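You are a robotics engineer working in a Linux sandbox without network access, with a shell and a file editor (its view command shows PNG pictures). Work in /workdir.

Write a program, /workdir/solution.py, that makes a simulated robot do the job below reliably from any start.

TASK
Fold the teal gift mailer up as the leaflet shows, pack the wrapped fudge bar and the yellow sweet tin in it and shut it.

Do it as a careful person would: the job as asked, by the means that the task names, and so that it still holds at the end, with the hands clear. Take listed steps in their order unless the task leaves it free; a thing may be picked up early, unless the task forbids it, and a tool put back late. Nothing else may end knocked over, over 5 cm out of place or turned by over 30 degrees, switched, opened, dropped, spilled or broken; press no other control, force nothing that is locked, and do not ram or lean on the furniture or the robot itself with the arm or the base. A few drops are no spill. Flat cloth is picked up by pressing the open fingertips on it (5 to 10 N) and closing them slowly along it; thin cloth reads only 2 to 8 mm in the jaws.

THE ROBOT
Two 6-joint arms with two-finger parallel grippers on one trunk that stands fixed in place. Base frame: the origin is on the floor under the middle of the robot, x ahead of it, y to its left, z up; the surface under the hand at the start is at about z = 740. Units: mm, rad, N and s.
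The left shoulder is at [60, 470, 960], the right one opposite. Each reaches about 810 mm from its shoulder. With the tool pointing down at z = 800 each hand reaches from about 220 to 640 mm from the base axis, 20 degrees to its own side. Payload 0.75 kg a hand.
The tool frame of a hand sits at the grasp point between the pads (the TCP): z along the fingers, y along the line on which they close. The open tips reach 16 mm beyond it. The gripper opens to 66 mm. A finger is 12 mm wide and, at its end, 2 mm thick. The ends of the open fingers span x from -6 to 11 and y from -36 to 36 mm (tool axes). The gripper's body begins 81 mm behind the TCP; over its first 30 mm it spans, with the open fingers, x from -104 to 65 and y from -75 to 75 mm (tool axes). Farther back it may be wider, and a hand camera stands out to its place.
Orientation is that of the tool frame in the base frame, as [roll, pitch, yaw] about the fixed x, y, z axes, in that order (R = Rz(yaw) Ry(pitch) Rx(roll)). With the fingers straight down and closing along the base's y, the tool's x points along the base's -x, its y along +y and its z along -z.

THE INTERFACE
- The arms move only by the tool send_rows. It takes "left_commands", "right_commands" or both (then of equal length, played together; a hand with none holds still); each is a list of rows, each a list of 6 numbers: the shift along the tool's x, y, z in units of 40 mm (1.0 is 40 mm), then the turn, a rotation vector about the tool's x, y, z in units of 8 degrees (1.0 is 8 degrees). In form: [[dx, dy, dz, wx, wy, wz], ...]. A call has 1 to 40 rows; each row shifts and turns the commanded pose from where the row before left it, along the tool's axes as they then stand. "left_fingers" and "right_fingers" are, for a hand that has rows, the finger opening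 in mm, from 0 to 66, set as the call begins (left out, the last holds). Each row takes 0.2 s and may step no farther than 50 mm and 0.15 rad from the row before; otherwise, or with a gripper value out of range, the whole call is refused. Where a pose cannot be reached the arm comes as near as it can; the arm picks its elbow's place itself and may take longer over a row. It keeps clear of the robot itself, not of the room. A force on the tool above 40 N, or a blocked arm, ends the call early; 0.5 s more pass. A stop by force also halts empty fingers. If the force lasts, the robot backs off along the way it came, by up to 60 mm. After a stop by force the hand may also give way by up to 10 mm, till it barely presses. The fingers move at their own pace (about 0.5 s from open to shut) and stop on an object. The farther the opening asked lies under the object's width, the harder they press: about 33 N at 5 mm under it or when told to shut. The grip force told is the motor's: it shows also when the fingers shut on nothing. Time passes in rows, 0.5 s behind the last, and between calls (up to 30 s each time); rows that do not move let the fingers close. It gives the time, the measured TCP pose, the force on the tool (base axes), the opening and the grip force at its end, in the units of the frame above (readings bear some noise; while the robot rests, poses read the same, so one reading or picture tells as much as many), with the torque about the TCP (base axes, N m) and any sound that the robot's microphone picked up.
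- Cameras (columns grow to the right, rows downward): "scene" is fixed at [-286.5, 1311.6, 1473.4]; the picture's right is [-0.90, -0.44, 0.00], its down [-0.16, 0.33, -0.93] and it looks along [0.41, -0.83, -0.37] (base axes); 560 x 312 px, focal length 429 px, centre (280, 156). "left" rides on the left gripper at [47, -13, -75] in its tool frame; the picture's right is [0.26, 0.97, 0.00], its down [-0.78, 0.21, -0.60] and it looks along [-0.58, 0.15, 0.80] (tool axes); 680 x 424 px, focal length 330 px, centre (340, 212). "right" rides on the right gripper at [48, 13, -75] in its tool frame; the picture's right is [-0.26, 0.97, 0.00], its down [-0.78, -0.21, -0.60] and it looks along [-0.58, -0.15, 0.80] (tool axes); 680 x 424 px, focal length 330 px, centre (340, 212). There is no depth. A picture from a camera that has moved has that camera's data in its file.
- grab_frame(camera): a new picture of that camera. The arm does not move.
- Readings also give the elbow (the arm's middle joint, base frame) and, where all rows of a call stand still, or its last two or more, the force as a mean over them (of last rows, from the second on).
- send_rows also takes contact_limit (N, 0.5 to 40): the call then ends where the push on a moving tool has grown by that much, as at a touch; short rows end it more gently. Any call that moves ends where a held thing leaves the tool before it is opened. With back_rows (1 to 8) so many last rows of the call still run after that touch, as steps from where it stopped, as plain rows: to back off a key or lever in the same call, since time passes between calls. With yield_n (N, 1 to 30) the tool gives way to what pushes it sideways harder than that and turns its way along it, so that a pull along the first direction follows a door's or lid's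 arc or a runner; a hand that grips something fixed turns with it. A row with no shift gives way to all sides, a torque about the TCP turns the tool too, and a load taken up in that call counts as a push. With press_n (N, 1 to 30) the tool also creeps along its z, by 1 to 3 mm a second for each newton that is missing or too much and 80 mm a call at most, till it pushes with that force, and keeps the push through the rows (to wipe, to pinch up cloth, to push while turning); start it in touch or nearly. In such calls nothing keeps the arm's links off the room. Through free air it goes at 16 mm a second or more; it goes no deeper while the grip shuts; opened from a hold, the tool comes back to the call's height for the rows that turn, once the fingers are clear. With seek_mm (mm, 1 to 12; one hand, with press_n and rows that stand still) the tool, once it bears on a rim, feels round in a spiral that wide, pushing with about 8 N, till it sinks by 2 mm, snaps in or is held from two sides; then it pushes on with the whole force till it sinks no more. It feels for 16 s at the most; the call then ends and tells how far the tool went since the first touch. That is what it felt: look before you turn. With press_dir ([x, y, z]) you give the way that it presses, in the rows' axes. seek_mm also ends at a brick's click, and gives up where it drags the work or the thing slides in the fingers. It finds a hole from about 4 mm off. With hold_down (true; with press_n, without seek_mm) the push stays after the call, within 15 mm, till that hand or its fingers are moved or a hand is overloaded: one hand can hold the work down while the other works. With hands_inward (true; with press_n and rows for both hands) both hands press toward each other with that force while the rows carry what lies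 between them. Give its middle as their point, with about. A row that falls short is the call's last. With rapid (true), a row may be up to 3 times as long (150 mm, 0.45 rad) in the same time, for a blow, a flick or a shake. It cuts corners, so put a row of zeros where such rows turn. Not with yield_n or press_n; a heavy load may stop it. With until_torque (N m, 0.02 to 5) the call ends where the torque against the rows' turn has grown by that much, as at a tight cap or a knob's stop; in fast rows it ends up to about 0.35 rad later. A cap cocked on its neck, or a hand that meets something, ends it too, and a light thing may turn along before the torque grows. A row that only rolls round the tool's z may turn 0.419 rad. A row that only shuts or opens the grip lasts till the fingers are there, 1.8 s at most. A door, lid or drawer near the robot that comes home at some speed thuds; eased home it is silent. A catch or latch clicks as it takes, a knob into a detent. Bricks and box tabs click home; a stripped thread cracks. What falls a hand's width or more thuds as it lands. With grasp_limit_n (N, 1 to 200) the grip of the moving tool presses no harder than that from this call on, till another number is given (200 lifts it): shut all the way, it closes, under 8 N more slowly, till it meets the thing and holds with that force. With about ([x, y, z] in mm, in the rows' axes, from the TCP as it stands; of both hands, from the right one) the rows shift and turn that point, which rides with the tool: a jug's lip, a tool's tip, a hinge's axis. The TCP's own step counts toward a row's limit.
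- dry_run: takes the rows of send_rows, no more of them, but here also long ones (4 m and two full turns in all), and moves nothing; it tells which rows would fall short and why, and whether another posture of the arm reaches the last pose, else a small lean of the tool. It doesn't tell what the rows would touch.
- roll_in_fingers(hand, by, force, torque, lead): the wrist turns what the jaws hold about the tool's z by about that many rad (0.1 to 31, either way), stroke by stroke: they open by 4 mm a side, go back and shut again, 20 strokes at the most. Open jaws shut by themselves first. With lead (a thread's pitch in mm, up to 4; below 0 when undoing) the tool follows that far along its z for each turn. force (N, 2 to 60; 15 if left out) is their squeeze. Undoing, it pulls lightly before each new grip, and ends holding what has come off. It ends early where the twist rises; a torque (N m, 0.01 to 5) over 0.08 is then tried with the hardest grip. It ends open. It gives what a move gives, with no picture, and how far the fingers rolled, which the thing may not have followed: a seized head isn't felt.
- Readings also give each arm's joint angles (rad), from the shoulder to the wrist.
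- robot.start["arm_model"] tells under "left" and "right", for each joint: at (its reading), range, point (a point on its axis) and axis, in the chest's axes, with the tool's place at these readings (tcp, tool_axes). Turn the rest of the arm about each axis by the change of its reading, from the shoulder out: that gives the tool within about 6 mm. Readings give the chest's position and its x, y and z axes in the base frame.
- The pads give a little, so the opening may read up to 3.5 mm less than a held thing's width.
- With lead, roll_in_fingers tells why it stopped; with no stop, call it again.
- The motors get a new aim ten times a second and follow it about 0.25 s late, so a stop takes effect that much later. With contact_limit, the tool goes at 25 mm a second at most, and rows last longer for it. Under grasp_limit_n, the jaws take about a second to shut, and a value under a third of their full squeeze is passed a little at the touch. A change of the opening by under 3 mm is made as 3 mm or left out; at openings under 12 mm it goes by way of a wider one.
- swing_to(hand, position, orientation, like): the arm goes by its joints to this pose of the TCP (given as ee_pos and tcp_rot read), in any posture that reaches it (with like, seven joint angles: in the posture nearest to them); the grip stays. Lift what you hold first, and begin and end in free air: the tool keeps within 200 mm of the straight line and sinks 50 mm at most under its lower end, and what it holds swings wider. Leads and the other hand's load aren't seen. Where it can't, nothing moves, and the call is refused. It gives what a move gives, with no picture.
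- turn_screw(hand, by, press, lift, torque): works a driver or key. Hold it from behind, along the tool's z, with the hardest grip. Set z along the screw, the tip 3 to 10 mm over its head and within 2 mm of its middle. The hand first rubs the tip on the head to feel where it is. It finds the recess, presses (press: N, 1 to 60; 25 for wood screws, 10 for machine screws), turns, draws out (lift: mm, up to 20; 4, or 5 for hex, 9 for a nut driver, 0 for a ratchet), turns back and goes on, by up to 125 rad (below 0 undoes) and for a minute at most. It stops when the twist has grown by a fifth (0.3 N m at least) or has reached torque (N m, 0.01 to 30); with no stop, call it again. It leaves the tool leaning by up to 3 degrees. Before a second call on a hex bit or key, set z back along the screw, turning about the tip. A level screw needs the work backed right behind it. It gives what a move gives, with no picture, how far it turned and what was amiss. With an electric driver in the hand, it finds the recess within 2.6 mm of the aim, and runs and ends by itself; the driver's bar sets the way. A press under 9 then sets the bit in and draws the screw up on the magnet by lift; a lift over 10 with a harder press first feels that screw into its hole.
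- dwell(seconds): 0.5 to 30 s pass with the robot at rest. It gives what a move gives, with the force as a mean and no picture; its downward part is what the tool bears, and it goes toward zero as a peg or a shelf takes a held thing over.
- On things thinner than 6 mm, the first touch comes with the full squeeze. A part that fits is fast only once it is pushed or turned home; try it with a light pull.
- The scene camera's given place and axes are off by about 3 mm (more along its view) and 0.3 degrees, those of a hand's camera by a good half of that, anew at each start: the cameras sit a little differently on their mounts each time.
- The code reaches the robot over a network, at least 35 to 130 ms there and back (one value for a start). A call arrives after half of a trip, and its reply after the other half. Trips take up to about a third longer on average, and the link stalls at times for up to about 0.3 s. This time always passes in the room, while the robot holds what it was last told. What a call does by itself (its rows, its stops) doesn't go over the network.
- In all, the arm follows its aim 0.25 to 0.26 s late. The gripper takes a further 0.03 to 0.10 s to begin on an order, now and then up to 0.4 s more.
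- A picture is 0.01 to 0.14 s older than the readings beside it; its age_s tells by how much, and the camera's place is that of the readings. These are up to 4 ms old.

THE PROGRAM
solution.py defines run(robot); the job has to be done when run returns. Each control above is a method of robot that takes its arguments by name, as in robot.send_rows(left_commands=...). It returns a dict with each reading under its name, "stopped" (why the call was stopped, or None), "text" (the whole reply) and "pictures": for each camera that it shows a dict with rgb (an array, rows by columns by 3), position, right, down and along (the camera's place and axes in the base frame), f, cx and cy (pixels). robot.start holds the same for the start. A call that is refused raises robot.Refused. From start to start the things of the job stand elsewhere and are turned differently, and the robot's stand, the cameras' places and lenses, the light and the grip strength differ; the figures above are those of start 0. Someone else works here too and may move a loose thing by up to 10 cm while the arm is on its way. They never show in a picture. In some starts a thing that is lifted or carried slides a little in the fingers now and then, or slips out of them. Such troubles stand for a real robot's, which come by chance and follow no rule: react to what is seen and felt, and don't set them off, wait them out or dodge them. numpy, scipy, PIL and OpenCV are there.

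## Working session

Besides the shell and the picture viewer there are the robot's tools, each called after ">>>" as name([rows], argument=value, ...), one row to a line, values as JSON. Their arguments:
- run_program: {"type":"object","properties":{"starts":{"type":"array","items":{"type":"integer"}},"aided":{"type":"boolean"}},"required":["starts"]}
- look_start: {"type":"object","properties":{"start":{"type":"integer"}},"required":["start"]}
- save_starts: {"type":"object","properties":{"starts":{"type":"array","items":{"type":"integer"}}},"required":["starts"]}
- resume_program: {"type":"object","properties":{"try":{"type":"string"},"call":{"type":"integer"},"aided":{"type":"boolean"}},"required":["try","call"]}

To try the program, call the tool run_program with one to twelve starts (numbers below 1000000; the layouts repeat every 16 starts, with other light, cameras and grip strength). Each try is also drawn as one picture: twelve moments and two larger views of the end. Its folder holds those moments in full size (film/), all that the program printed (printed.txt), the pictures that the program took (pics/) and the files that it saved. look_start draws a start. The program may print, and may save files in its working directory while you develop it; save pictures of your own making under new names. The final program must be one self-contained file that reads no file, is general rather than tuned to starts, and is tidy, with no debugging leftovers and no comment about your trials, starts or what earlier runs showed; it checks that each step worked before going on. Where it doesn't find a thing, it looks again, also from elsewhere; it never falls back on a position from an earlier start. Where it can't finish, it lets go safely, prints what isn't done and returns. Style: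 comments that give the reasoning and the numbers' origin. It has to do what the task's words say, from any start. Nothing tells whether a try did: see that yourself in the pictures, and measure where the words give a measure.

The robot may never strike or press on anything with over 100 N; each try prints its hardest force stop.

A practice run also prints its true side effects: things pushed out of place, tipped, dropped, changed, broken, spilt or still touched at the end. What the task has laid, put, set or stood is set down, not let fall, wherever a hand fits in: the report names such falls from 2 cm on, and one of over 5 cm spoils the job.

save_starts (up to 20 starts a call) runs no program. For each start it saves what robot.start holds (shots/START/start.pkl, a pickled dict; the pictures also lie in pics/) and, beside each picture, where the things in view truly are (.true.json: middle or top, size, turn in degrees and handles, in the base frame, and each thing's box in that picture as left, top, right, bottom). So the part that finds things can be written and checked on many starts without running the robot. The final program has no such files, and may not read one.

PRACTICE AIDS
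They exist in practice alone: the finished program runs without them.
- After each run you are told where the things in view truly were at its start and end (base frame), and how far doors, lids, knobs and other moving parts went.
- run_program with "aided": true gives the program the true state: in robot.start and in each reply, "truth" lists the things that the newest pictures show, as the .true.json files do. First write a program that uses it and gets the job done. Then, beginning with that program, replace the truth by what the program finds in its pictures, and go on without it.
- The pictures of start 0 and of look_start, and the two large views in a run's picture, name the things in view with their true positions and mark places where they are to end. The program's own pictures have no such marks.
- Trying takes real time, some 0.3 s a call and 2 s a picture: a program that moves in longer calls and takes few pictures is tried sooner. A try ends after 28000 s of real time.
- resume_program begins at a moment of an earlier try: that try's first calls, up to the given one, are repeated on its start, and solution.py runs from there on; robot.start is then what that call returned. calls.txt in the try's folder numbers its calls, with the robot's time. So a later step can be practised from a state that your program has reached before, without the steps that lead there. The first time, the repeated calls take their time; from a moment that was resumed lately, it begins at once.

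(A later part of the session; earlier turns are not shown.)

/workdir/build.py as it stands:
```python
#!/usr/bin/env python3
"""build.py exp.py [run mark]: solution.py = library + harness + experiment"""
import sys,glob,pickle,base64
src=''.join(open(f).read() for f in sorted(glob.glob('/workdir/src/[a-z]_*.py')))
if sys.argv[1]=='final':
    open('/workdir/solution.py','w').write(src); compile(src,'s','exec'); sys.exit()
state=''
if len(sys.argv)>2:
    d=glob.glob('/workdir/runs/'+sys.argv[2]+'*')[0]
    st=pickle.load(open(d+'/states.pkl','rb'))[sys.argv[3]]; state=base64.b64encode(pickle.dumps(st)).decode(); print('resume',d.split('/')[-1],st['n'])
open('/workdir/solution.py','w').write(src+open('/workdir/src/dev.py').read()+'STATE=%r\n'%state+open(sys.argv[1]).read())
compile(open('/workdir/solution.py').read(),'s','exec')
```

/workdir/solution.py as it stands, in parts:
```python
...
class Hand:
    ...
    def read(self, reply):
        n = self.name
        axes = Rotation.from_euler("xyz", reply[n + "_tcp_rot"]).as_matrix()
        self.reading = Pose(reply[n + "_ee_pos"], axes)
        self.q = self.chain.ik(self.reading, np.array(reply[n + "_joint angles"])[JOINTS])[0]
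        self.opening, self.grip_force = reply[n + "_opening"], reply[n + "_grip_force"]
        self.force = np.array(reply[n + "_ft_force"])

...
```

```bash
cd /workdir; cat src/c_blank.py src/d_survey.py; sed -n '1,180p' src/g_sight.py
```

```text
# ---------------------------------------------------------------- the flat blank
# The mailer's frame: origin under the middle of its floor, x toward the lid, y to the left.

CARD = 2.8       # its thickness, as the jaws and the pictures tell it
# Left half of the blank's outline in mm, measured in rectified pictures.
HALF_OUTLINE = np.array([
    (272, 0), (272, 50), (270.3, 58), (265.6, 65.1), (258.4, 69.8), (250, 71.5), (218.5, 71.5), (218.5, 76.7),
    (211.5, 76.7), (194, 128), (161.5, 128), (150, 120.5), (140, 113), (130, 103), (122, 91), (118, 80),
    (117.5, 76.7), (114.2, 76.7), (114.2, 85), (112, 85), (111, 109), (97.5, 133), (60, 133), (56.5, 129),
    (56.5, 85), (54.3, 85), (54.3, 149.3), (50.3, 149.3), (50.3, 156), (48, 215), (-48, 215), (-50.3, 156),
    (-50.3, 149.3), (-54.3, 149.3), (-54.3, 85), (-56.5, 85), (-56.5, 129), (-60, 133), (-97.5, 133),
    (-111, 109), (-112, 85), (-114.2, 85), (-114.2, 10), (-107, 7), (-104, 0)], float)
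OUTLINE = np.vstack([HALF_OUTLINE, (HALF_OUTLINE * (1, -1))[-2:0:-1]])


def tealness(rgb):
    """About 0.5 on the card and -0.2 on the wood, whatever the light."""
    f = rgb.astype("f4") + 6
    return (f[..., 1] + f[..., 2] - 2 * f[..., 0]) / f.sum(-1)


def project(points, camera, pic):
    """Pixels (array indices) and depths of points, for a camera pose in their frame."""
    c = (np.asarray(points, float) - camera.p) @ camera.R
    depth = np.maximum(c[..., 2:], 1.0)
    return c[..., :2] / depth * pic["f"] + (pic["cx"] - 0.5, pic["cy"] - 0.5), c[..., 2]


def rays(pixels, pic):
    uv = (np.asarray(pixels, float) + 0.5 - (pic["cx"], pic["cy"])) / pic["f"]
    return np.c_[uv, np.ones(len(uv))]


def on_plane(directions, camera, height):
    """Where a camera's rays meet a level plane."""
    d = directions @ camera.R.T
    return camera.p + d * ((height - camera.p[2]) / np.minimum(d[:, 2], -0.05))[:, None]


def pixels_of(mask, most):
    v, u = np.nonzero(mask)
    pick = np.linspace(0, len(u) - 1, min(most, len(u))).astype(int)
    return np.c_[u[pick], v[pick]]


def finger_corners(sign, opening):
    """Corners of a finger's hull in the tool frame, measured with the other hand's camera."""
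    out = []
    for z, x0, x1, y0, y1 in ((16, -2, 8.5, 0, 1.5), (-40, -19, 22, 3.5, 22), (-68, -28, 32, 5, 27)):
        out += [(x, sign * (opening / 2 + y), z) for x in (x0, x1) for y in (y0, y1)]
    return np.array(out)


def finger_mask(pic, margin=9):
    """Where a hand camera's own fingers hide the view."""
    mask = np.zeros(pic.get("size") or pic["rgb"].shape[:2], "u1")
    if "hand" in pic:
        for sign in (1, -1):
            uv, _ = project(finger_corners(sign, pic["opening"]), pic["hand"].mount, pic)
            cv2.fillConvexPoly(mask, cv2.convexHull(np.clip(uv, -5000, 5000).astype("i4")), 1)
        mask = cv2.dilate(mask, cv2.getStructuringElement(cv2.MORPH_ELLIPSE, (2 * margin + 1,) * 2))
    return mask > 0


def card_and_wood(pic):
    """Masks of the mailer (without the leaflet's small drawings) and of what clearly is not card."""
    soft = cv2.GaussianBlur(pic["rgb"], (0, 0), 1.2)
    teal, bright, seen = tealness(soft), soft.max(-1), ~finger_mask(pic)
    card = ndi.binary_opening((teal > 0.25) & (bright > 30) & seen, np.ones((3, 3)))
    labels, _ = ndi.label(card)
    sizes = np.bincount(labels.ravel())
    sizes[0] = 0
    return (sizes > 0.1 * sizes.max())[labels] & card, (teal < -0.05) & (bright > 50) & seen


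def outline_distance():
    """Signed distance to the blank's outline, as a function of points in its frame."""
    mask = np.zeros((900, 900), "u1")
    cv2.fillPoly(mask, [np.round((OUTLINE[:, ::-1] + 450) * 16).astype("i4")], 1, shift=4)
    field = ndi.distance_transform_edt(1 - mask) - ndi.distance_transform_edt(mask)
    return lambda p: ndi.map_coordinates(field, (p[:, :2] + 450).T, order=1, mode="nearest")


DISTANCE = outline_distance()


def blank_rays(pic):
    """Rays through the card's rim, through the card, and through the wood around it."""
    card, wood = card_and_wood(pic)
    rim = card & ~ndi.binary_erosion(card, border_value=1) & ndi.binary_dilation(wood, iterations=4)
    around = wood & (ndi.distance_transform_edt(~card) < 40)
    return [rays(pixels_of(m, n), pic) for m, n in ((rim, 300), (card, 200), (around, 200))]


def misfit(rim, card, wood):
    """How far rim points lie off the outline, card points outside it and wood points inside it."""
    return np.r_[DISTANCE(rim), np.maximum(DISTANCE(card), 0), np.minimum(DISTANCE(wood), 0)]


def search_blank(pic, camera):
    """Best pose of the flat blank for one picture, from no guess; with its mean misfit in mm."""
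    points = [on_plane(r, camera, TABLE + CARD) for r in blank_rays(pic)]
    if len(points[0]) < 100:
        return None, np.inf
    middle = np.median(points[1], 0)

    def residual(x):
        back = flat(*x).inv()
        return misfit(*(back @ p for p in points))

    seeds = [(*(middle - rz(yaw) @ (dx, dy, 0))[:2], yaw)
             for yaw in range(-180, 180, 12) for dx in range(-60, 181, 30) for dy in range(-120, 121, 30)]
    seeds.sort(key=lambda x: np.minimum(np.abs(residual(x)), 40).mean())
    fits = [least_squares(residual, x, loss="cauchy", f_scale=6, max_nfev=25).x for x in seeds[:5]]
    scores = [np.minimum(np.abs(residual(x)), 20).mean() for x in fits]
    return flat(*fits[int(np.argmin(scores))]), min(scores)


def nudged(camera, x):
    """A camera pose shifted by x[:3] mm and turned by x[3:] / 300 rad, which moves the view alike."""
    return Pose(camera.p + x[:3], rot(x[3:] / 300) @ camera.R)


def rim_points(step=3.0):
    """Points along the blank's outline, with their outward normals."""
    points, normals = [], []
    for a, b in zip(OUTLINE, np.roll(OUTLINE, -1, 0)):
        along, length = unit(b - a), np.linalg.norm(b - a)
        for u in np.arange(2, length - 1.9, step):
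            points.append((*(a + along * u), CARD))
            normals.append((along[1], -along[0], 0))
    return np.array(points), np.array(normals)


def find_rim(pic, camera, points, normals, reach):
    """Where card turns to wood along each normal, within reach pixels of where it is expected."""
    uv, depth = project(points, camera, pic)
    along = project(points + np.cross(normals, UP), camera, pic)[0] - uv
    across = np.c_[along[:, 1], -along[:, 0]] / np.maximum(np.linalg.norm(along, axis=1), 1e-6)[:, None]
    across *= np.sign(((project(points + normals, camera, pic)[0] - uv) * across).sum(1))[:, None]
    ticks = np.arange(-reach - 3, reach + 3.01, 0.5)
    grid = (uv[:, None] + across[:, None] * ticks[:, None]).astype("f4")
    line = cv2.remap(cv2.GaussianBlur(pic["rgb"].astype("f4"), (0, 0), 0.7), grid, None, cv2.INTER_LINEAR)
    hidden = cv2.remap(finger_mask(pic).astype("u1"), grid, None, cv2.INTER_NEAREST, borderValue=1).any(1)
    teal, colour = tealness(line), line[..., 1:].mean(-1) - line[..., 0]
    half = (colour[:, :2].mean(1) + colour[:, -2:].mean(1)) / 2
    k, i = np.argmax(colour < half[:, None], 1).clip(1), np.arange(len(uv))
    offset = ticks[k - 1] + 0.5 * (colour[i, k - 1] - half) / (colour[i, k - 1] - colour[i, k] + 1e-6)
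    good = (depth > 0) & ~hidden & (teal[:, 0] > 0.2) & (teal[:, -1] < 0) & (np.abs(offset) <= reach)
    return points[good], (uv + across * offset[:, None])[good], across[good]


def view_of_blank(pic, camera):
    """Refine a camera pose in the flat blank's frame. Returns it with its whitening matrix, or None."""
    directions = blank_rays(pic)
    if len(directions[0]) < 100:
        return None

    def rough(x):
        cam = nudged(camera, x)
        return np.r_[misfit(*(on_plane(d, cam, CARD) for d in directions)), x[:3] / 5, x[3:] / 8]

    x = np.zeros(6)
    for scale in (20, 6, 2):
        x = least_squares(rough, x, loss="cauchy", f_scale=scale, x_scale=5, max_nfev=25).x
    camera = nudged(camera, x)
    for reach in (8, 4, 2.5):
        points, found, across = find_rim(pic, camera, *rim_points(), reach)
        if len(points) < 100:
            return None
        fit = least_squares(lambda x: ((project(points, nudged(camera, x), pic)[0] - found) * across).sum(1),
                            np.zeros(6), loss="cauchy", f_scale=reach / 5)
        camera = nudged(camera, fit.x)
    if np.median(np.abs(fit.fun)) > 0.8:
        return None
    # Errors along one edge go together, so they count as 1.5 px each; the readings add 0.5 mm.
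    spread = np.linalg.inv(fit.jac.T @ fit.jac + 1e-4 * np.eye(6)) * 1.5 ** 2 + np.diag([0.25] * 3 + [0.1] * 3)
    return camera, np.linalg.cholesky(np.linalg.inv(spread)).T


# Likely size of an arm's errors: six joint zeros, the camera's shift and turn on its mount (the
# task sheet's figures), and the shift of the arm's foot.
ERROR_SPREAD = np.r_[np.radians([1, 0.7, 0.7, 3, 3, 3]), [2] * 3, np.radians([0.25] * 3), [2.5] * 2]


def fit_arms(hands, views, breaks):
    """Fit joint zeros, camera mounts and the blank's poses to views (picture, camera, whitening).

    The blank lies anew from each view in breaks on. Returns its last pose and the misfit of the whole.
    """
    def apply(x):
        for hand, y in zip(hands, x[:28].reshape(2, 14) * ERROR_SPREAD):
            hand.zero, hand.shift = y[:6], vec(y[12], y[13], 0)
            hand.mount = Pose(hand.mount0.p + y[6:9], rot(y[9:12]) @ hand.mount0.R)
        return [flat(*b) for b in x[28:].reshape(-1, 3)]

    def residual(x):
        blanks, out = apply(x), []
        for i, (pic, seen, whiten) in enumerate(views):
            camera = blanks[np.searchsorted(breaks, i, "right")].inv() @ pic["hand"].camera(pic["q"])
            out.append(whiten @ np.r_[camera.p - seen.p, 300 * rotvec(camera.R @ seen.R.T)])
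        return np.r_[np.ravel(out), x[:28]]

    guesses = [camera_pose(views[i][0]) @ views[i][1].inv() for i in [0] + breaks]
    start = np.r_[np.zeros(28), np.ravel([(*g.p[:2], g.yaw()) for g in guesses])]
    fit = least_squares(residual, start, method="lm", ftol=1e-3)
    return apply(fit.x)[-1], 2 * fit.cost


def calibrate(hands, views):
    """Calibrate the arms, allowing for the blank having been moved between two views."""
    breaks, cost = [], fit_arms(hands, views, [])[1]
    while cost > 9 * len(views) and len(breaks) < 2:       # six numbers a view, each off by about 1
        tries = [sorted(breaks + [i]) for i in range(1, len(views)) if i not in breaks]
        costs = [fit_arms(hands, views, t)[1] for t in tries]
        if min(costs) > cost - 30:                         # three more unknowns explain about 3 by chance
            break
        breaks, cost = tries[int(np.argmin(costs))], min(costs)
    blank, cost = fit_arms(hands, views, breaks)
    return blank, cost / len(views)


# ---------------------------------------------------------------- finding the blank, calibrating the arms

AIRSPACE = (250, -270, 860), (450, 330, 1050)     # for looking round: clear of the platform and the leaflet


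def parked(hand):
    """Out of the other hand's way, high enough for the lid and the leaflet."""
    return Pose((300, hand.side * 300 - 80, 1030), DOWN)


def viewpoint(hand, target, R, distance):
    """The fingertip pose with axes R whose camera looks at target from so far."""
    camera = target - R @ hand.mount.R[:, 2] * distance
    return Pose(camera + R @ (TIP - hand.mount.p), R)


def overlook(hand, target, distance, yaw=0):
    """The steepest view of target that the arm reaches."""
    for pitch in range(30, -41, -10):
        pose = viewpoint(hand, target, rz(yaw) @ ry(pitch) @ DOWN, distance)
        pose.p = np.clip(pose.p, *AIRSPACE)
        if hand.reaches(pose):
            break
    return pose


def find_blank(rig):
    """A first idea of where the blank lies: the scene camera tells the right hand where to look."""
    scene = rig.robot.start["pictures"]["scene"]
    guess, _ = search_blank(scene, camera_pose(scene))
    spots = [vec(380, y, TABLE) for y in (-150, 0, -280)]      # a sweep over the table, if that fails
    for spot in ([guess @ (40, 0, 0)] if guess else []) + spots:
        pose = overlook(rig.right, spot, 370)
        travel(rig, {rig.left: parked(rig.left), rig.right: pose}, rest=2)
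        pic = rig.look(rig.right)
        found, score = search_blank(pic, rig.right.camera(pic["q"]))
        if score < 5 and card_and_wood(pic)[0].sum() > 25000:     # half of the blank, at this distance
            return found
    raise Failed("the mailer was not found")


def plan_views(hand, target, count):
    """Joint angles of the views of target that together tell the most about the arm's errors."""
    options = []
    for yaw in range(-105, 106, 30):
        for pitch in (-25, 0, 25, 50):
            for roll in (-40, -15, 15, 40):
                R = rz(yaw) @ ry(pitch) @ rx(roll) @ DOWN
                pose = viewpoint(hand, target, R, 270)
                pose.p = np.clip(pose.p, *AIRSPACE)
                camera = Pose(pose @ -TIP, R) @ hand.mount
                sight = (target - camera.p) @ camera.R
                # the target within 18 degrees of the picture's middle, and seen from at least 38 above the table
                if sight[2] < 0.95 * np.linalg.norm(sight) or unit(target - camera.p)[2] > -0.62:
                    continue
                q = hand.solve(pose)[0]
                wrist = hand.chain.links(q)[1][4]
                if hand.reaches(pose) and abs(q[3]) < 1.7 and abs(q[5]) < 2.6 and wrist[2] > 950:
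                    options.append((q, view_jacobian(hand, q, target)))
    knowledge, chosen = np.eye(14), []
    while options and len(chosen) < count:
        best = int(np.argmax([np.linalg.slogdet(knowledge + jac.T @ jac)[1] for _, jac in options]))
        q, jac = options.pop(best)
        knowledge += jac.T @ jac
        chosen.append(q)
    tour = [hand.aim]
    while chosen:
        tour.append(chosen.pop(int(np.argmin([np.abs(q - tour[-1]).max() for q in chosen]))))
    return tour[1:]


def view_jacobian(hand, q, target):
    """How each of an arm's errors shifts (mm) and turns (0.3 degrees) the target in the camera's eyes."""
    tool, points, axes = hand.chain.links(q)
    eye, none = tool @ hand.mount.p, np.zeros(3)
    columns = [np.r_[np.cross(a, target - p), a] for p, a in zip(points, axes)]
    columns += [np.r_[a, none] for a in tool.R.T] + [np.r_[np.cross(a, target - eye), a] for a in tool.R.T]
    columns += [np.r_[a, none] for a in np.eye(3)[:2]]
    return np.array(columns).T * ERROR_SPREAD * np.repeat([1, 200], 3)[:, None]


def survey(rig):
    """Calibrate both arms on the flat blank, from seven views each, and note where it lies."""
    for _ in range(3):
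        blank, views = find_blank(rig), []
        for hand in (rig.right, rig.left):
            other = rig.other(hand)
            travel(rig, {other: parked(other)})
            for q in plan_views(hand, blank @ (35, 0, 0), 7):
                travel(rig, {hand: hand.tip(q)}, rest=3)
                pic = rig.look(hand)
                camera = hand.camera(pic["q"])
                view = view_of_blank(pic, blank.inv() @ camera)
                if view is None:                         # it may have been moved
                    found = search_blank(pic, camera)[0]
                    view = found and view_of_blank(pic, found.inv() @ camera)
                    blank = found if view else blank
                if view:
                    views.append((pic, *view))
        if all(sum(v[0]["hand"] is h for v in views) >= 5 for h in rig.hands):
            blank, misfit_per_view = calibrate(rig.hands, views)
            if misfit_per_view < 20:                     # about 6 when all is well
                rig.box = Mailer(blank)
                return
    raise Failed("the arms could not be calibrated on the blank")


# ---------------------------------------------------------------- seeing the half-folded mailer
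# The hinged model is laid over a picture and moved till its outline lies on the teal card's.
# Its state is x, y, yaw and the angle of each hinge.

def panel_rims(step=4.0):
    """Points along all panels' outlines, the outward direction at each, and its panel's number."""
    rows = []
    for k, (_, _, _, outline) in enumerate(PANELS.values()):
        turn = np.sign(np.cross(outline, np.roll(outline, -1, 0))[:, 2].sum())
        for a, b in zip(outline, np.roll(outline, -1, 0)):
            along = unit(b - a)
            rows += [(*a + along * u, *np.cross(along, UP) * turn, k)
                     for u in np.arange(2, np.linalg.norm(b - a) - 1.9, step)]
    rows = np.array(rows)
    return rows[:, :3], rows[:, 3:6], rows[:, 6].astype(int)


def carried_by(name):
    return [name] + carried_by(PANELS[name][0]) if name else []


RIM, RIM_OUT, RIM_PANEL = panel_rims()
CORNERS = np.vstack([panel[3] for panel in PANELS.values()])
CORNER_PANEL = np.repeat(np.arange(len(PANELS)), [len(panel[3]) for panel in PANELS.values()])
CREASE, CREASE_AXIS = np.array([(crease, np.cross(out, UP)) for _, crease, out, _ in PANELS.values()]).swapaxes(0, 1)
MOVES = np.array([[hinge in carried_by(name) for hinge in HINGES] for name in PANELS])
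CAMERA_SPREAD = np.full(6, 1.0)      # what calibration leaves of a camera's error, in the units of nudged()
POOR_FIT = 0.03                      # share of unexplained pixels; a true fit leaves under 0.01


def state_of(box):
    return np.r_[box.pose.p[:2], box.pose.yaw(), [box.angles[name] for name in HINGES]]


def mailer_of(x):
    return Mailer(flat(*x[:3]), dict(zip(HINGES, x[3:])))


def on_faces(points, panel, frames, eye):
    """Where points of the blank's middle plane lie on the face that their panel turns to the eye."""
    p, R = frames
    side = np.sign(((eye - p) * R[:, :, 2]).sum(1) - CARD / 2)
    return np.einsum("nij,nj->ni", R[panel], points) + (p + R[:, :, 2] * side[:, None] * CARD / 2)[panel]


def at_pixels(image, uv, outside=0):
    return cv2.remap(image, np.atleast_2d(uv.astype("f4")).reshape(len(uv), -1, 2), None, cv2.INTER_LINEAR,
                     borderValue=outside).reshape(uv.shape[:-1] + image.shape[2:])


class View:
    """What a camera sees, or would see, from one pose; both grippers hide part of it."""

    def __init__(self, pic, camera, fingers, other):
        self.pic, self.camera, self.hidden = pic, camera, fingers.astype("u1")
        centres, radii = other
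        for uv, depth, radius in zip(*project(centres, camera, pic), radii):
            if depth > radius:
                cv2.circle(self.hidden, uv.astype(int).tolist(), int(pic["f"] * (radius + 4) / depth), 1, -1)

    def develop(self):
        """Sort the picture into card, clearly not card, and too dark or hidden to tell."""
        self.soft = cv2.GaussianBlur(self.pic["rgb"].astype("f4"), (0, 0), 0.9)
        teal, bright, seen = tealness(self.soft), self.soft.max(-1), self.hidden == 0
        self.card, self.clear = (teal > 0.22) & (bright > 22) & seen, (teal < 0.04) & (bright > 50) & seen
        self.votes = cv2.resize(self.clear.astype("f4") - self.card, None, fx=0.25, fy=0.25, interpolation=cv2.INTER_AREA)
        return self

    def shadow(self, frames, camera, shrink=1):
        """The pixels that the model covers."""
        uv = project(on_faces(CORNERS, CORNER_PANEL, frames, camera.p), camera, self.pic)[0]
        uv = np.clip(((uv + 0.5) / shrink - 0.5) * 16, -1e5, 1e5).astype("i4")
        mask = np.zeros(np.array(self.hidden.shape) // shrink, "u1")
        for k in range(len(PANELS)):
            cv2.fillPoly(mask, [uv[CORNER_PANEL == k]], 1, shift=4)
        return mask

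    def mismatch(self, frames):
        """Pixels of background under the model, less those of card."""
        return 16 * float(self.votes[self.shadow(frames, self.camera, 4) > 0].sum())

    def outline(self, frames, camera):
        """The rim points on the model's outline: pixel, outward direction, and how far each
        moves that way for a unit of each number of the state and of the camera's nudge."""
        p, R = frames
        points = on_faces(RIM, RIM_PANEL, frames, camera.p)
        outward = np.einsum("nij,nj->ni", R[RIM_PANEL], RIM_OUT)
        uv, depth = project(points, camera, self.pic)
        along = project(points + np.cross(outward, R[RIM_PANEL, :, 2]), camera, self.pic)[0] - uv
        across = along[:, ::-1] * (1, -1) / np.maximum(np.linalg.norm(along, axis=1), 1e-6)[:, None]
        across *= np.sign(((project(points + outward, camera, self.pic)[0] - uv) * across).sum(1))[:, None]
        line = uv[:, None] + across[:, None] * vec(-4, -2, 2.5, 5)[:, None]
        keep = (at_pixels(self.shadow(frames, camera), line) == (1, 1, 0, 0)).all(1)
        keep &= ~at_pixels(self.hidden, line, 1).any(1) & (depth > 50)
        points, uv, depth, across, panel = (a[keep] for a in (points, uv, depth, across, RIM_PANEL))
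        middle = (self.pic["cx"], self.pic["cy"])
        pull = np.c_[across * self.pic["f"], -(across * (uv - middle)).sum(1)] @ camera.R.T / depth[:, None]
        moment = np.cross(points, pull)
        axes, creases = np.einsum("nij,nj->ni", R, CREASE_AXIS), np.einsum("nij,nj->ni", R, CREASE) + p
        axes[0], creases[0] = UP, p[0]
        turns = np.radians(moment @ axes.T + pull @ np.cross(creases, axes).T)
        turns[:, 1:] *= MOVES[panel]
        return uv, across, np.c_[pull[:, :2], turns], -np.c_[pull, np.cross(points - camera.p, pull) / 300]

    def offsets(self, uv, across, reach):
        """How far outward from each pixel the card truly ends; nan where no end is seen within reach."""
        ticks = np.arange(-reach - 3, reach + 3.01, 0.5)
        grid = uv[:, None] + across[:, None] * ticks[:, None]
        line = at_pixels(self.soft, grid)
        teal, colour = tealness(line), line[..., 1:].mean(-1) - line[..., 0]
        # an end: the colour falls most steeply here, with card 3 px before and none 3 px after
        fall = colour[:, 4:-8] - colour[:, 8:-4]
        ends = (teal[:, :-12] > 0.2) & (teal[:, 12:] < 0.06) & (at_pixels(self.hidden, grid, 1)[:, 12:] == 0)
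        peak = ends & (fall >= np.roll(fall, 1, 1)) & (fall > np.roll(fall, -1, 1)) & (fall > 10)
        peak[:, [0, -1]] = False
        best = np.argmin(np.where(peak, np.abs(ticks[6:-6]) - fall / 40, np.inf), 1)
        return np.where(peak.any(1), ticks[6:-6][best], np.nan)


def refine(views, x, prior, spread, reaches):
    """Gauss-Newton steps that lay the outline on the edges seen. Returns the state, the cameras and its spread."""
    size, x = len(x), np.r_[x, np.zeros(6 * len(views))]
    prior, spread = np.r_[prior, np.zeros(6 * len(views))], np.r_[spread, np.tile(CAMERA_SPREAD, len(views))]
    for reach in reaches:
        frames, knowledge, pull = mailer_of(x).frames(), np.diag(spread ** -2), (prior - x) / spread ** 2
        for i, view in enumerate(views):
            own = np.r_[:size, size + 6 * i:size + 6 * i + 6]
            uv, across, by_state, by_camera = view.outline(frames, nudged(view.camera, x[own[size:]]))
            off = view.offsets(uv, across, reach) if len(uv) else np.zeros(0)
            jac, off = np.c_[by_state, by_camera][np.isfinite(off)], off[np.isfinite(off)]
            # errors along one edge go together, so each point counts as 2.5 px; far ones count less
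            weight = 1 / 2.5 ** 2 / (1 + (3 * off / reach) ** 2)
            knowledge[np.ix_(own, own)] += jac.T * weight @ jac
            pull[own] += jac.T * weight @ off
        x = x + np.linalg.solve(knowledge, pull)
    cameras = [nudged(view.camera, nudge) for view, nudge in zip(views, x[size:].reshape(-1, 6))]
    return x[:size], cameras, np.linalg.inv(knowledge)[:size, :size]


def unexplained(views, x, cameras):
    """The share of pixels that speak against a state, leaving out a seam of 3 px along its outline."""
    frames, seam, wrong, right = mailer_of(x).frames(), np.ones((7, 7), "u1"), 0, 1
    for view, camera in zip(views, cameras):
        mask = view.shadow(frames, camera)
        labels = ndi.label(view.card)[0]
        joined = np.isin(labels, np.unique(labels[mask > 0])) & view.card       # not the leaflet's drawings
        solid = cv2.morphologyEx(view.clear.astype("u1"), cv2.MORPH_OPEN, seam)    # nor cut edges and slots
        packed = flat(*x[:3]) @ np.mgrid[-50:51:100, -75:76:150, 0:23:22].reshape(3, -1).T      # nor what is packed
        cv2.fillConvexPoly(solid, cv2.convexHull(project(packed, camera, view.pic)[0].astype("i4")), 0)
        wrong += (cv2.erode(mask, seam) & solid).sum() + (joined & (cv2.dilate(mask, seam) == 0)).sum()
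        right += (view.card & (mask > 0)).sum()
    return wrong / (wrong + right)


def fit_mailer(views, guesses, spread):
    """The state that best explains the views, from guesses at it; the first is the likeliest.

    Returns the share of unexplained pixels, the state and its covariance.
    """
    def mismatch(x):
        frames = mailer_of(x).frames()
        return sum(view.mismatch(frames) for view in views)

    def descend(x):
        for size in (16, 8, 4):
            for k in np.flatnonzero(spread > 4).tolist() * 2:
                x = min((x + np.eye(len(x))[k] * size * u * (0.4 if k == 2 else 1) for u in (0, -1, 1)),
                        key=lambda y: mismatch(y) + 20 * (((y - guesses[0]) / spread) ** 2).sum())
        return x

    def polish(x):
        prior = x if np.hypot(*(x - guesses[0])[:2]) > 40 else guesses[0]
        x, cameras, doubt = refine(views, x, prior, spread, (12, 12, 8, 6, 4, 3, 3))
        return unexplained(views, x, cameras), x, doubt

    best = polish(guesses[0])
    if best[0] > 0.004:                # less than one ear's worth
        rivals = [polish(descend(x)) for x in guesses]
```

```bash
cd /workdir; ./build.py final; grep -c "development harness" solution.py; wc solution.py; awk 'length>125' solution.py | wc -l; python -c "import ast;ast.parse(open('solution.py').read())"; grep -n "open(\|import \|truth" solution.py | head -30
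```

```text
0
  2142  14099 104598 solution.py
0
8:import re
9:from collections import namedtuple
10:from contextlib import suppress
12:import cv2
13:import numpy as np
14:from scipy import ndimage as ndi
15:from scipy.linalg import block_diag
16:from scipy.optimize import least_squares
17:from scipy.spatial.transform import Rotation
1860:def reopen(rig, hand):
2107:            reopen(rig, left)
```

>>> run_program(starts=[112,113,114,115,116,117,118,119,120,121,122,123], aided=false)

```text
start 112: the program ran to its end; ended at 1151 s after 511 calls; force stops 0; side effects: none; picture: runs/089_start112/film.png
truly, at the start (base frame, mm): teal gift mailer middle [428.0, -168.0, 741.0], turned -125.0 degrees; wrapped fudge bar middle [351.0, 206.0, 749.0], turned 28.0 degrees; teal gift mailer inside top [431.0, -170.0, 743.0], turned -125.0 degrees; yellow sweet tin middle [446.0, 108.0, 749.0], turned 41.0 degrees; teal gift mailer front wall middle [359.0, -120.0, 741.0], turned to 0.0 degrees (shut 90.0, open 0.0); teal gift mailer right outer wall middle [359.0, -265.0, 741.0], turned to -0.0 degrees (shut 90.0, open 0.0); teal gift mailer right front ear middle [298.0, -209.0, 741.0], turned to -0.0 degrees (shut 90.0, open 0.0); teal gift mailer right wall top middle [339.0, -293.0, 741.0], turned to 0.0 degrees (shut 90.0, open 0.0); teal gift mailer back wall middle [496.0, -217.0, 741.0], turned to -0.0 degrees (shut 90.0, open 0.0); teal gift mailer right back ear middle [432.0, -304.0, 741.0], turned to 0.0 degrees (shut 90.0, open 0.0); teal gift mailer right inner wall middle [320.0, -320.0, 741.0], turned to 0.0 degrees (shut 90.0, open 0.0); teal gift mailer left front ear middle [423.0, -32.0, 741.0], turned to -0.0 degrees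 (shut 90.0, open 0.0); teal gift mailer left outer wall middle [497.0, -71.0, 741.0], turned to -0.0 degrees (shut 90.0, open 0.0); teal gift mailer left back ear middle [558.0, -127.0, 741.0], turned to 0.0 degrees (shut 90.0, open 0.0); teal gift mailer left wall top middle [516.0, -43.0, 741.0], turned to 0.0 degrees (shut 90.0, open 0.0); teal gift mailer lid middle [564.0, -264.0, 741.0], turned to -0.0 degrees (shut 90.0, open 0.0)
truly, at the end (base frame, mm): teal gift mailer left wall top middle [377.0, 185.0, 802.0], turned to 92.4 degrees (shut 90.0, open 0.0); teal gift mailer left lid wing middle [378.0, 175.0, 778.0], turned to 92.7 degrees (shut 90.0, open 0.0); teal gift mailer lid middle [375.0, 99.0, 800.0], turned to 91.4 degrees (shut 90.0, open 0.0); teal gift mailer left outer wall middle [377.0, 188.0, 772.0], turned to 89.6 degrees (shut 90.0, open 0.0); teal gift mailer front wall middle [321.0, 101.0, 772.0], turned to 89.2 degrees (shut 90.0, open 0.0); teal gift mailer tuck flap middle [324.0, 101.0, 771.0], turned to 88.2 degrees (shut 90.0, open 0.0); teal gift mailer back wall middle [428.0, 98.0, 772.0], turned to 91.2 degrees (shut 90.0, open 0.0); teal gift mailer right wall top middle [372.0, 14.0, 802.0], turned to 94.9 degrees (shut 90.0, open 0.0); teal gift mailer right inner wall middle [372.0, 18.0, 772.0], turned to 85.5 degrees (shut 90.0, open 0.0); teal gift mailer right outer wall middle [372.0, 11.0, 772.0], turned to 89.6 degrees (shut 90.0, open 0.0); leaflet middle [580.0, -599.0, 873.0], turned -102.0 degrees
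truly, parts that move: teal gift mailer front wall turns from 90 (shut) to 0 (open) degrees: 0 at the start, 0 to 151 on the way, 89.2 at the end; teal gift mailer right outer wall turns from 90 (shut) to 0 (open) degrees: -0 at the start, -0 to 90.4 on the way, 89.6 at the end; teal gift mailer right front ear turns from 90 (shut) to 0 (open) degrees: -0 at the start, -44.3 to 157.6 on the way, 89.5 at the end; teal gift mailer right wall top turns from 90 (shut) to 0 (open) degrees: 0 at the start, 0 to 99.3 on the way, 94.9 at the end; teal gift mailer back wall turns from 90 (shut) to 0 (open) degrees: -0 at the start, -0 to 152.2 on the way, 91.2 at the end; teal gift mailer right back ear turns from 90 (shut) to 0 (open) degrees: 0 at the start, -40.9 to 156.7 on the way, 89.5 at the end; teal gift mailer right inner wall turns from 90 (shut) to 0 (open) degrees: 0 at the start, 0 to 114.2 on the way, 85.5 at the end; teal gift mailer left front ear turns from 90 (shut) to 0 (open) degrees: -0 at the start, -44.3 to 156.9 on the way, 89.5 at the end
The mailer is folded, packed and shut.

start 113: the program ran to its end; ended at 1189 s after 553 calls; force stops 1, the hardest at 40 N; side effects: none; picture: runs/089_start113/film.png
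truly, at the start (base frame, mm): teal gift mailer middle [369.0, -182.0, 741.0], turned -90.0 degrees; wrapped fudge bar middle [335.0, 141.0, 749.0], turned -12.0 degrees; teal gift mailer inside top [373.0, -182.0, 743.0], turned -90.0 degrees; yellow sweet tin middle [522.0, 36.0, 749.0], turned -20.0 degrees; teal gift mailer left inner wall middle [368.0, 4.0, 741.0], turned to 0.0 degrees (shut 90.0, open 0.0); teal gift mailer right back ear middle [452.0, -290.0, 741.0], turned to 0.0 degrees (shut 90.0, open 0.0); teal gift mailer left wall top middle [368.0, -29.0, 741.0], turned to 0.0 degrees (shut 90.0, open 0.0); teal gift mailer right outer wall middle [370.0, -301.0, 741.0], turned to -0.0 degrees (shut 90.0, open 0.0); teal gift mailer right wall top middle [370.0, -335.0, 741.0], turned to 0.0 degrees (shut 90.0, open 0.0); teal gift mailer right inner wall middle [370.0, -368.0, 741.0], turned to 0.0 degrees (shut 90.0, open 0.0); teal gift mailer left outer wall middle [368.0, -63.0, 741.0], turned to -0.0 degrees (shut 90.0, open 0.0); teal gift mailer right lid wing middle [536.0, -280.0, 741.0], turned to 0.0 degrees (shut 90.0, open 0.0); teal gift mailer left front ear middle [286.0, -74.0, 741.0], turned to -0.0 degrees (shut 90.0, open 0.0); teal gift mailer back wall middle [453.0, -181.0, 741.0], turned to -0.0 degrees (shut 90.0, open 0.0); leaflet middle [553.0, -530.0, 873.0], turned -87.0 degrees; teal gift mailer right front ear middle [287.0, -291.0, 741.0], turned to -0.0 degrees (shut 90.0, open 0.0)
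truly, at the end (base frame, mm): teal gift mailer middle [370.0, 94.0, 741.0], turned -94.0 degrees; teal gift mailer left wall top middle [376.0, 179.0, 802.0], turned to 92.4 degrees (shut 90.0, open 0.0); teal gift mailer left lid wing middle [376.0, 171.0, 778.0], turned to 90.9 degrees (shut 90.0, open 0.0); teal gift mailer lid middle [370.0, 94.0, 800.0], turned to 91.3 degrees (shut 90.0, open 0.0); teal gift mailer left outer wall middle [376.0, 183.0, 772.0], turned to 89.6 degrees (shut 90.0, open 0.0); teal gift mailer left inner wall middle [376.0, 176.0, 772.0], turned to 86.9 degrees (shut 90.0, open 0.0); teal gift mailer front wall middle [316.0, 98.0, 772.0], turned to 89.2 degrees (shut 90.0, open 0.0); teal gift mailer tuck flap middle [319.0, 98.0, 771.0], turned to 88.2 degrees (shut 90.0, open 0.0); teal gift mailer back wall middle [423.0, 91.0, 772.0], turned to 91.2 degrees (shut 90.0, open 0.0); teal gift mailer right wall top middle [364.0, 9.0, 802.0], turned to 92.1 degrees (shut 90.0, open 0.0); teal gift mailer right inner wall middle [364.0, 13.0, 772.0], turned to 87.2 degrees (shut 90.0, open 0.0); teal gift mailer right outer wall middle [364.0, 6.0, 772.0], turned to 89.6 degrees (shut 90.0, open 0.0); leaflet middle [553.0, -530.0, 873.0], turned -87.0 degrees
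truly, parts that move: teal gift mailer left inner wall turns from 90 (shut) to 0 (open) degrees: 0 at the start, 0 to 114.6 on the way, 86.9 at the end; teal gift mailer right back ear turns from 90 (shut) to 0 (open) degrees: 0 at the start, -33 to 158.9 on the way, 89.5 at the end; teal gift mailer left wall top turns from 90 (shut) to 0 (open) degrees: 0 at the start, -0.1 to 99.7 on the way, 92.4 at the end; teal gift mailer right outer wall turns from 90 (shut) to 0 (open) degrees: -0 at the start, -0 to 90.4 on the way, 89.6 at the end; teal gift mailer right wall top turns from 90 (shut) to 0 (open) degrees: 0 at the start, -0.4 to 98.2 on the way, 92.1 at the end; teal gift mailer right inner wall turns from 90 (shut) to 0 (open) degrees: 0 at the start, 0 to 122.2 on the way, 87.2 at the end; teal gift mailer left outer wall turns from 90 (shut) to 0 (open) degrees: -0 at the start, -0.2 to 90.4 on the way, 89.6 at the end; teal gift mailer right lid wing turns from 90 (shut) to 0 (open) degrees: 0 at the start, 0 to 172 on the way, 90.9 at the end
The mailer is folded, packed and shut.

start 114: the program ran to its end; ended at 1111 s after 487 calls; force stops 0; side effects: none; picture: runs/089_start114/film.png
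truly, at the start (base frame, mm): teal gift mailer middle [305.0, -172.0, 741.0], turned -62.0 degrees; wrapped fudge bar middle [311.0, 168.0, 749.0], turned -29.0 degrees; teal gift mailer inside top [309.0, -170.0, 743.0], turned -62.0 degrees; yellow sweet tin middle [553.0, 108.0, 749.0], turned 19.0 degrees; teal gift mailer right back ear middle [428.0, -230.0, 741.0], turned to 0.0 degrees (shut 90.0, open 0.0); teal gift mailer back wall middle [380.0, -133.0, 741.0], turned to -0.0 degrees (shut 90.0, open 0.0); teal gift mailer right outer wall middle [360.0, -277.0, 741.0], turned to -0.0 degrees (shut 90.0, open 0.0); teal gift mailer right lid wing middle [499.0, -182.0, 741.0], turned to 0.0 degrees (shut 90.0, open 0.0); teal gift mailer right wall top middle [376.0, -307.0, 741.0], turned to 0.0 degrees (shut 90.0, open 0.0); teal gift mailer lid middle [452.0, -95.0, 741.0], turned to -0.0 degrees (shut 90.0, open 0.0); teal gift mailer left lid wing middle [407.0, -6.0, 741.0], turned to 0.0 degrees (shut 90.0, open 0.0); teal gift mailer right inner wall middle [391.0, -337.0, 741.0], turned to 0.0 degrees (shut 90.0, open 0.0); teal gift mailer front wall middle [231.0, -211.0, 741.0], turned to 0.0 degrees (shut 90.0, open 0.0); teal gift mailer left back ear middle [328.0, -37.0, 741.0], turned to 0.0 degrees (shut 90.0, open 0.0); teal gift mailer tuck flap middle [522.0, -58.0, 741.0], turned to -0.0 degrees (shut 90.0, open 0.0); teal gift mailer left outer wall middle [250.0, -66.0, 741.0], turned to -0.0 degrees (shut 90.0, open 0.0)
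truly, at the end (base frame, mm): teal gift mailer middle [378.0, 96.0, 741.0], turned -91.0 degrees; teal gift mailer left wall top middle [380.0, 182.0, 803.0], turned to 85.6 degrees (shut 90.0, open 0.0); teal gift mailer left lid wing middle [381.0, 173.0, 778.0], turned to 91.1 degrees (shut 90.0, open 0.0); teal gift mailer lid middle [378.0, 96.0, 800.0], turned to 91.4 degrees (shut 90.0, open 0.0); teal gift mailer left outer wall middle [380.0, 185.0, 772.0], turned to 89.6 degrees (shut 90.0, open 0.0); teal gift mailer left inner wall middle [380.0, 178.0, 773.0], turned to 93.7 degrees (shut 90.0, open 0.0); teal gift mailer front wall middle [324.0, 98.0, 772.0], turned to 89.2 degrees (shut 90.0, open 0.0); teal gift mailer tuck flap middle [327.0, 98.0, 771.0], turned to 88.2 degrees (shut 90.0, open 0.0); teal gift mailer back wall middle [431.0, 95.0, 772.0], turned to 91.2 degrees (shut 90.0, open 0.0); teal gift mailer right wall top middle [376.0, 11.0, 802.0], turned to 90.8 degrees (shut 90.0, open 0.0); teal gift mailer right inner wall middle [376.0, 15.0, 772.0], turned to 88.5 degrees (shut 90.0, open 0.0); teal gift mailer right outer wall middle [376.0, 8.0, 772.0], turned to 89.5 degrees (shut 90.0, open 0.0); leaflet middle [540.0, -586.0, 873.0], turned -86.0 degrees
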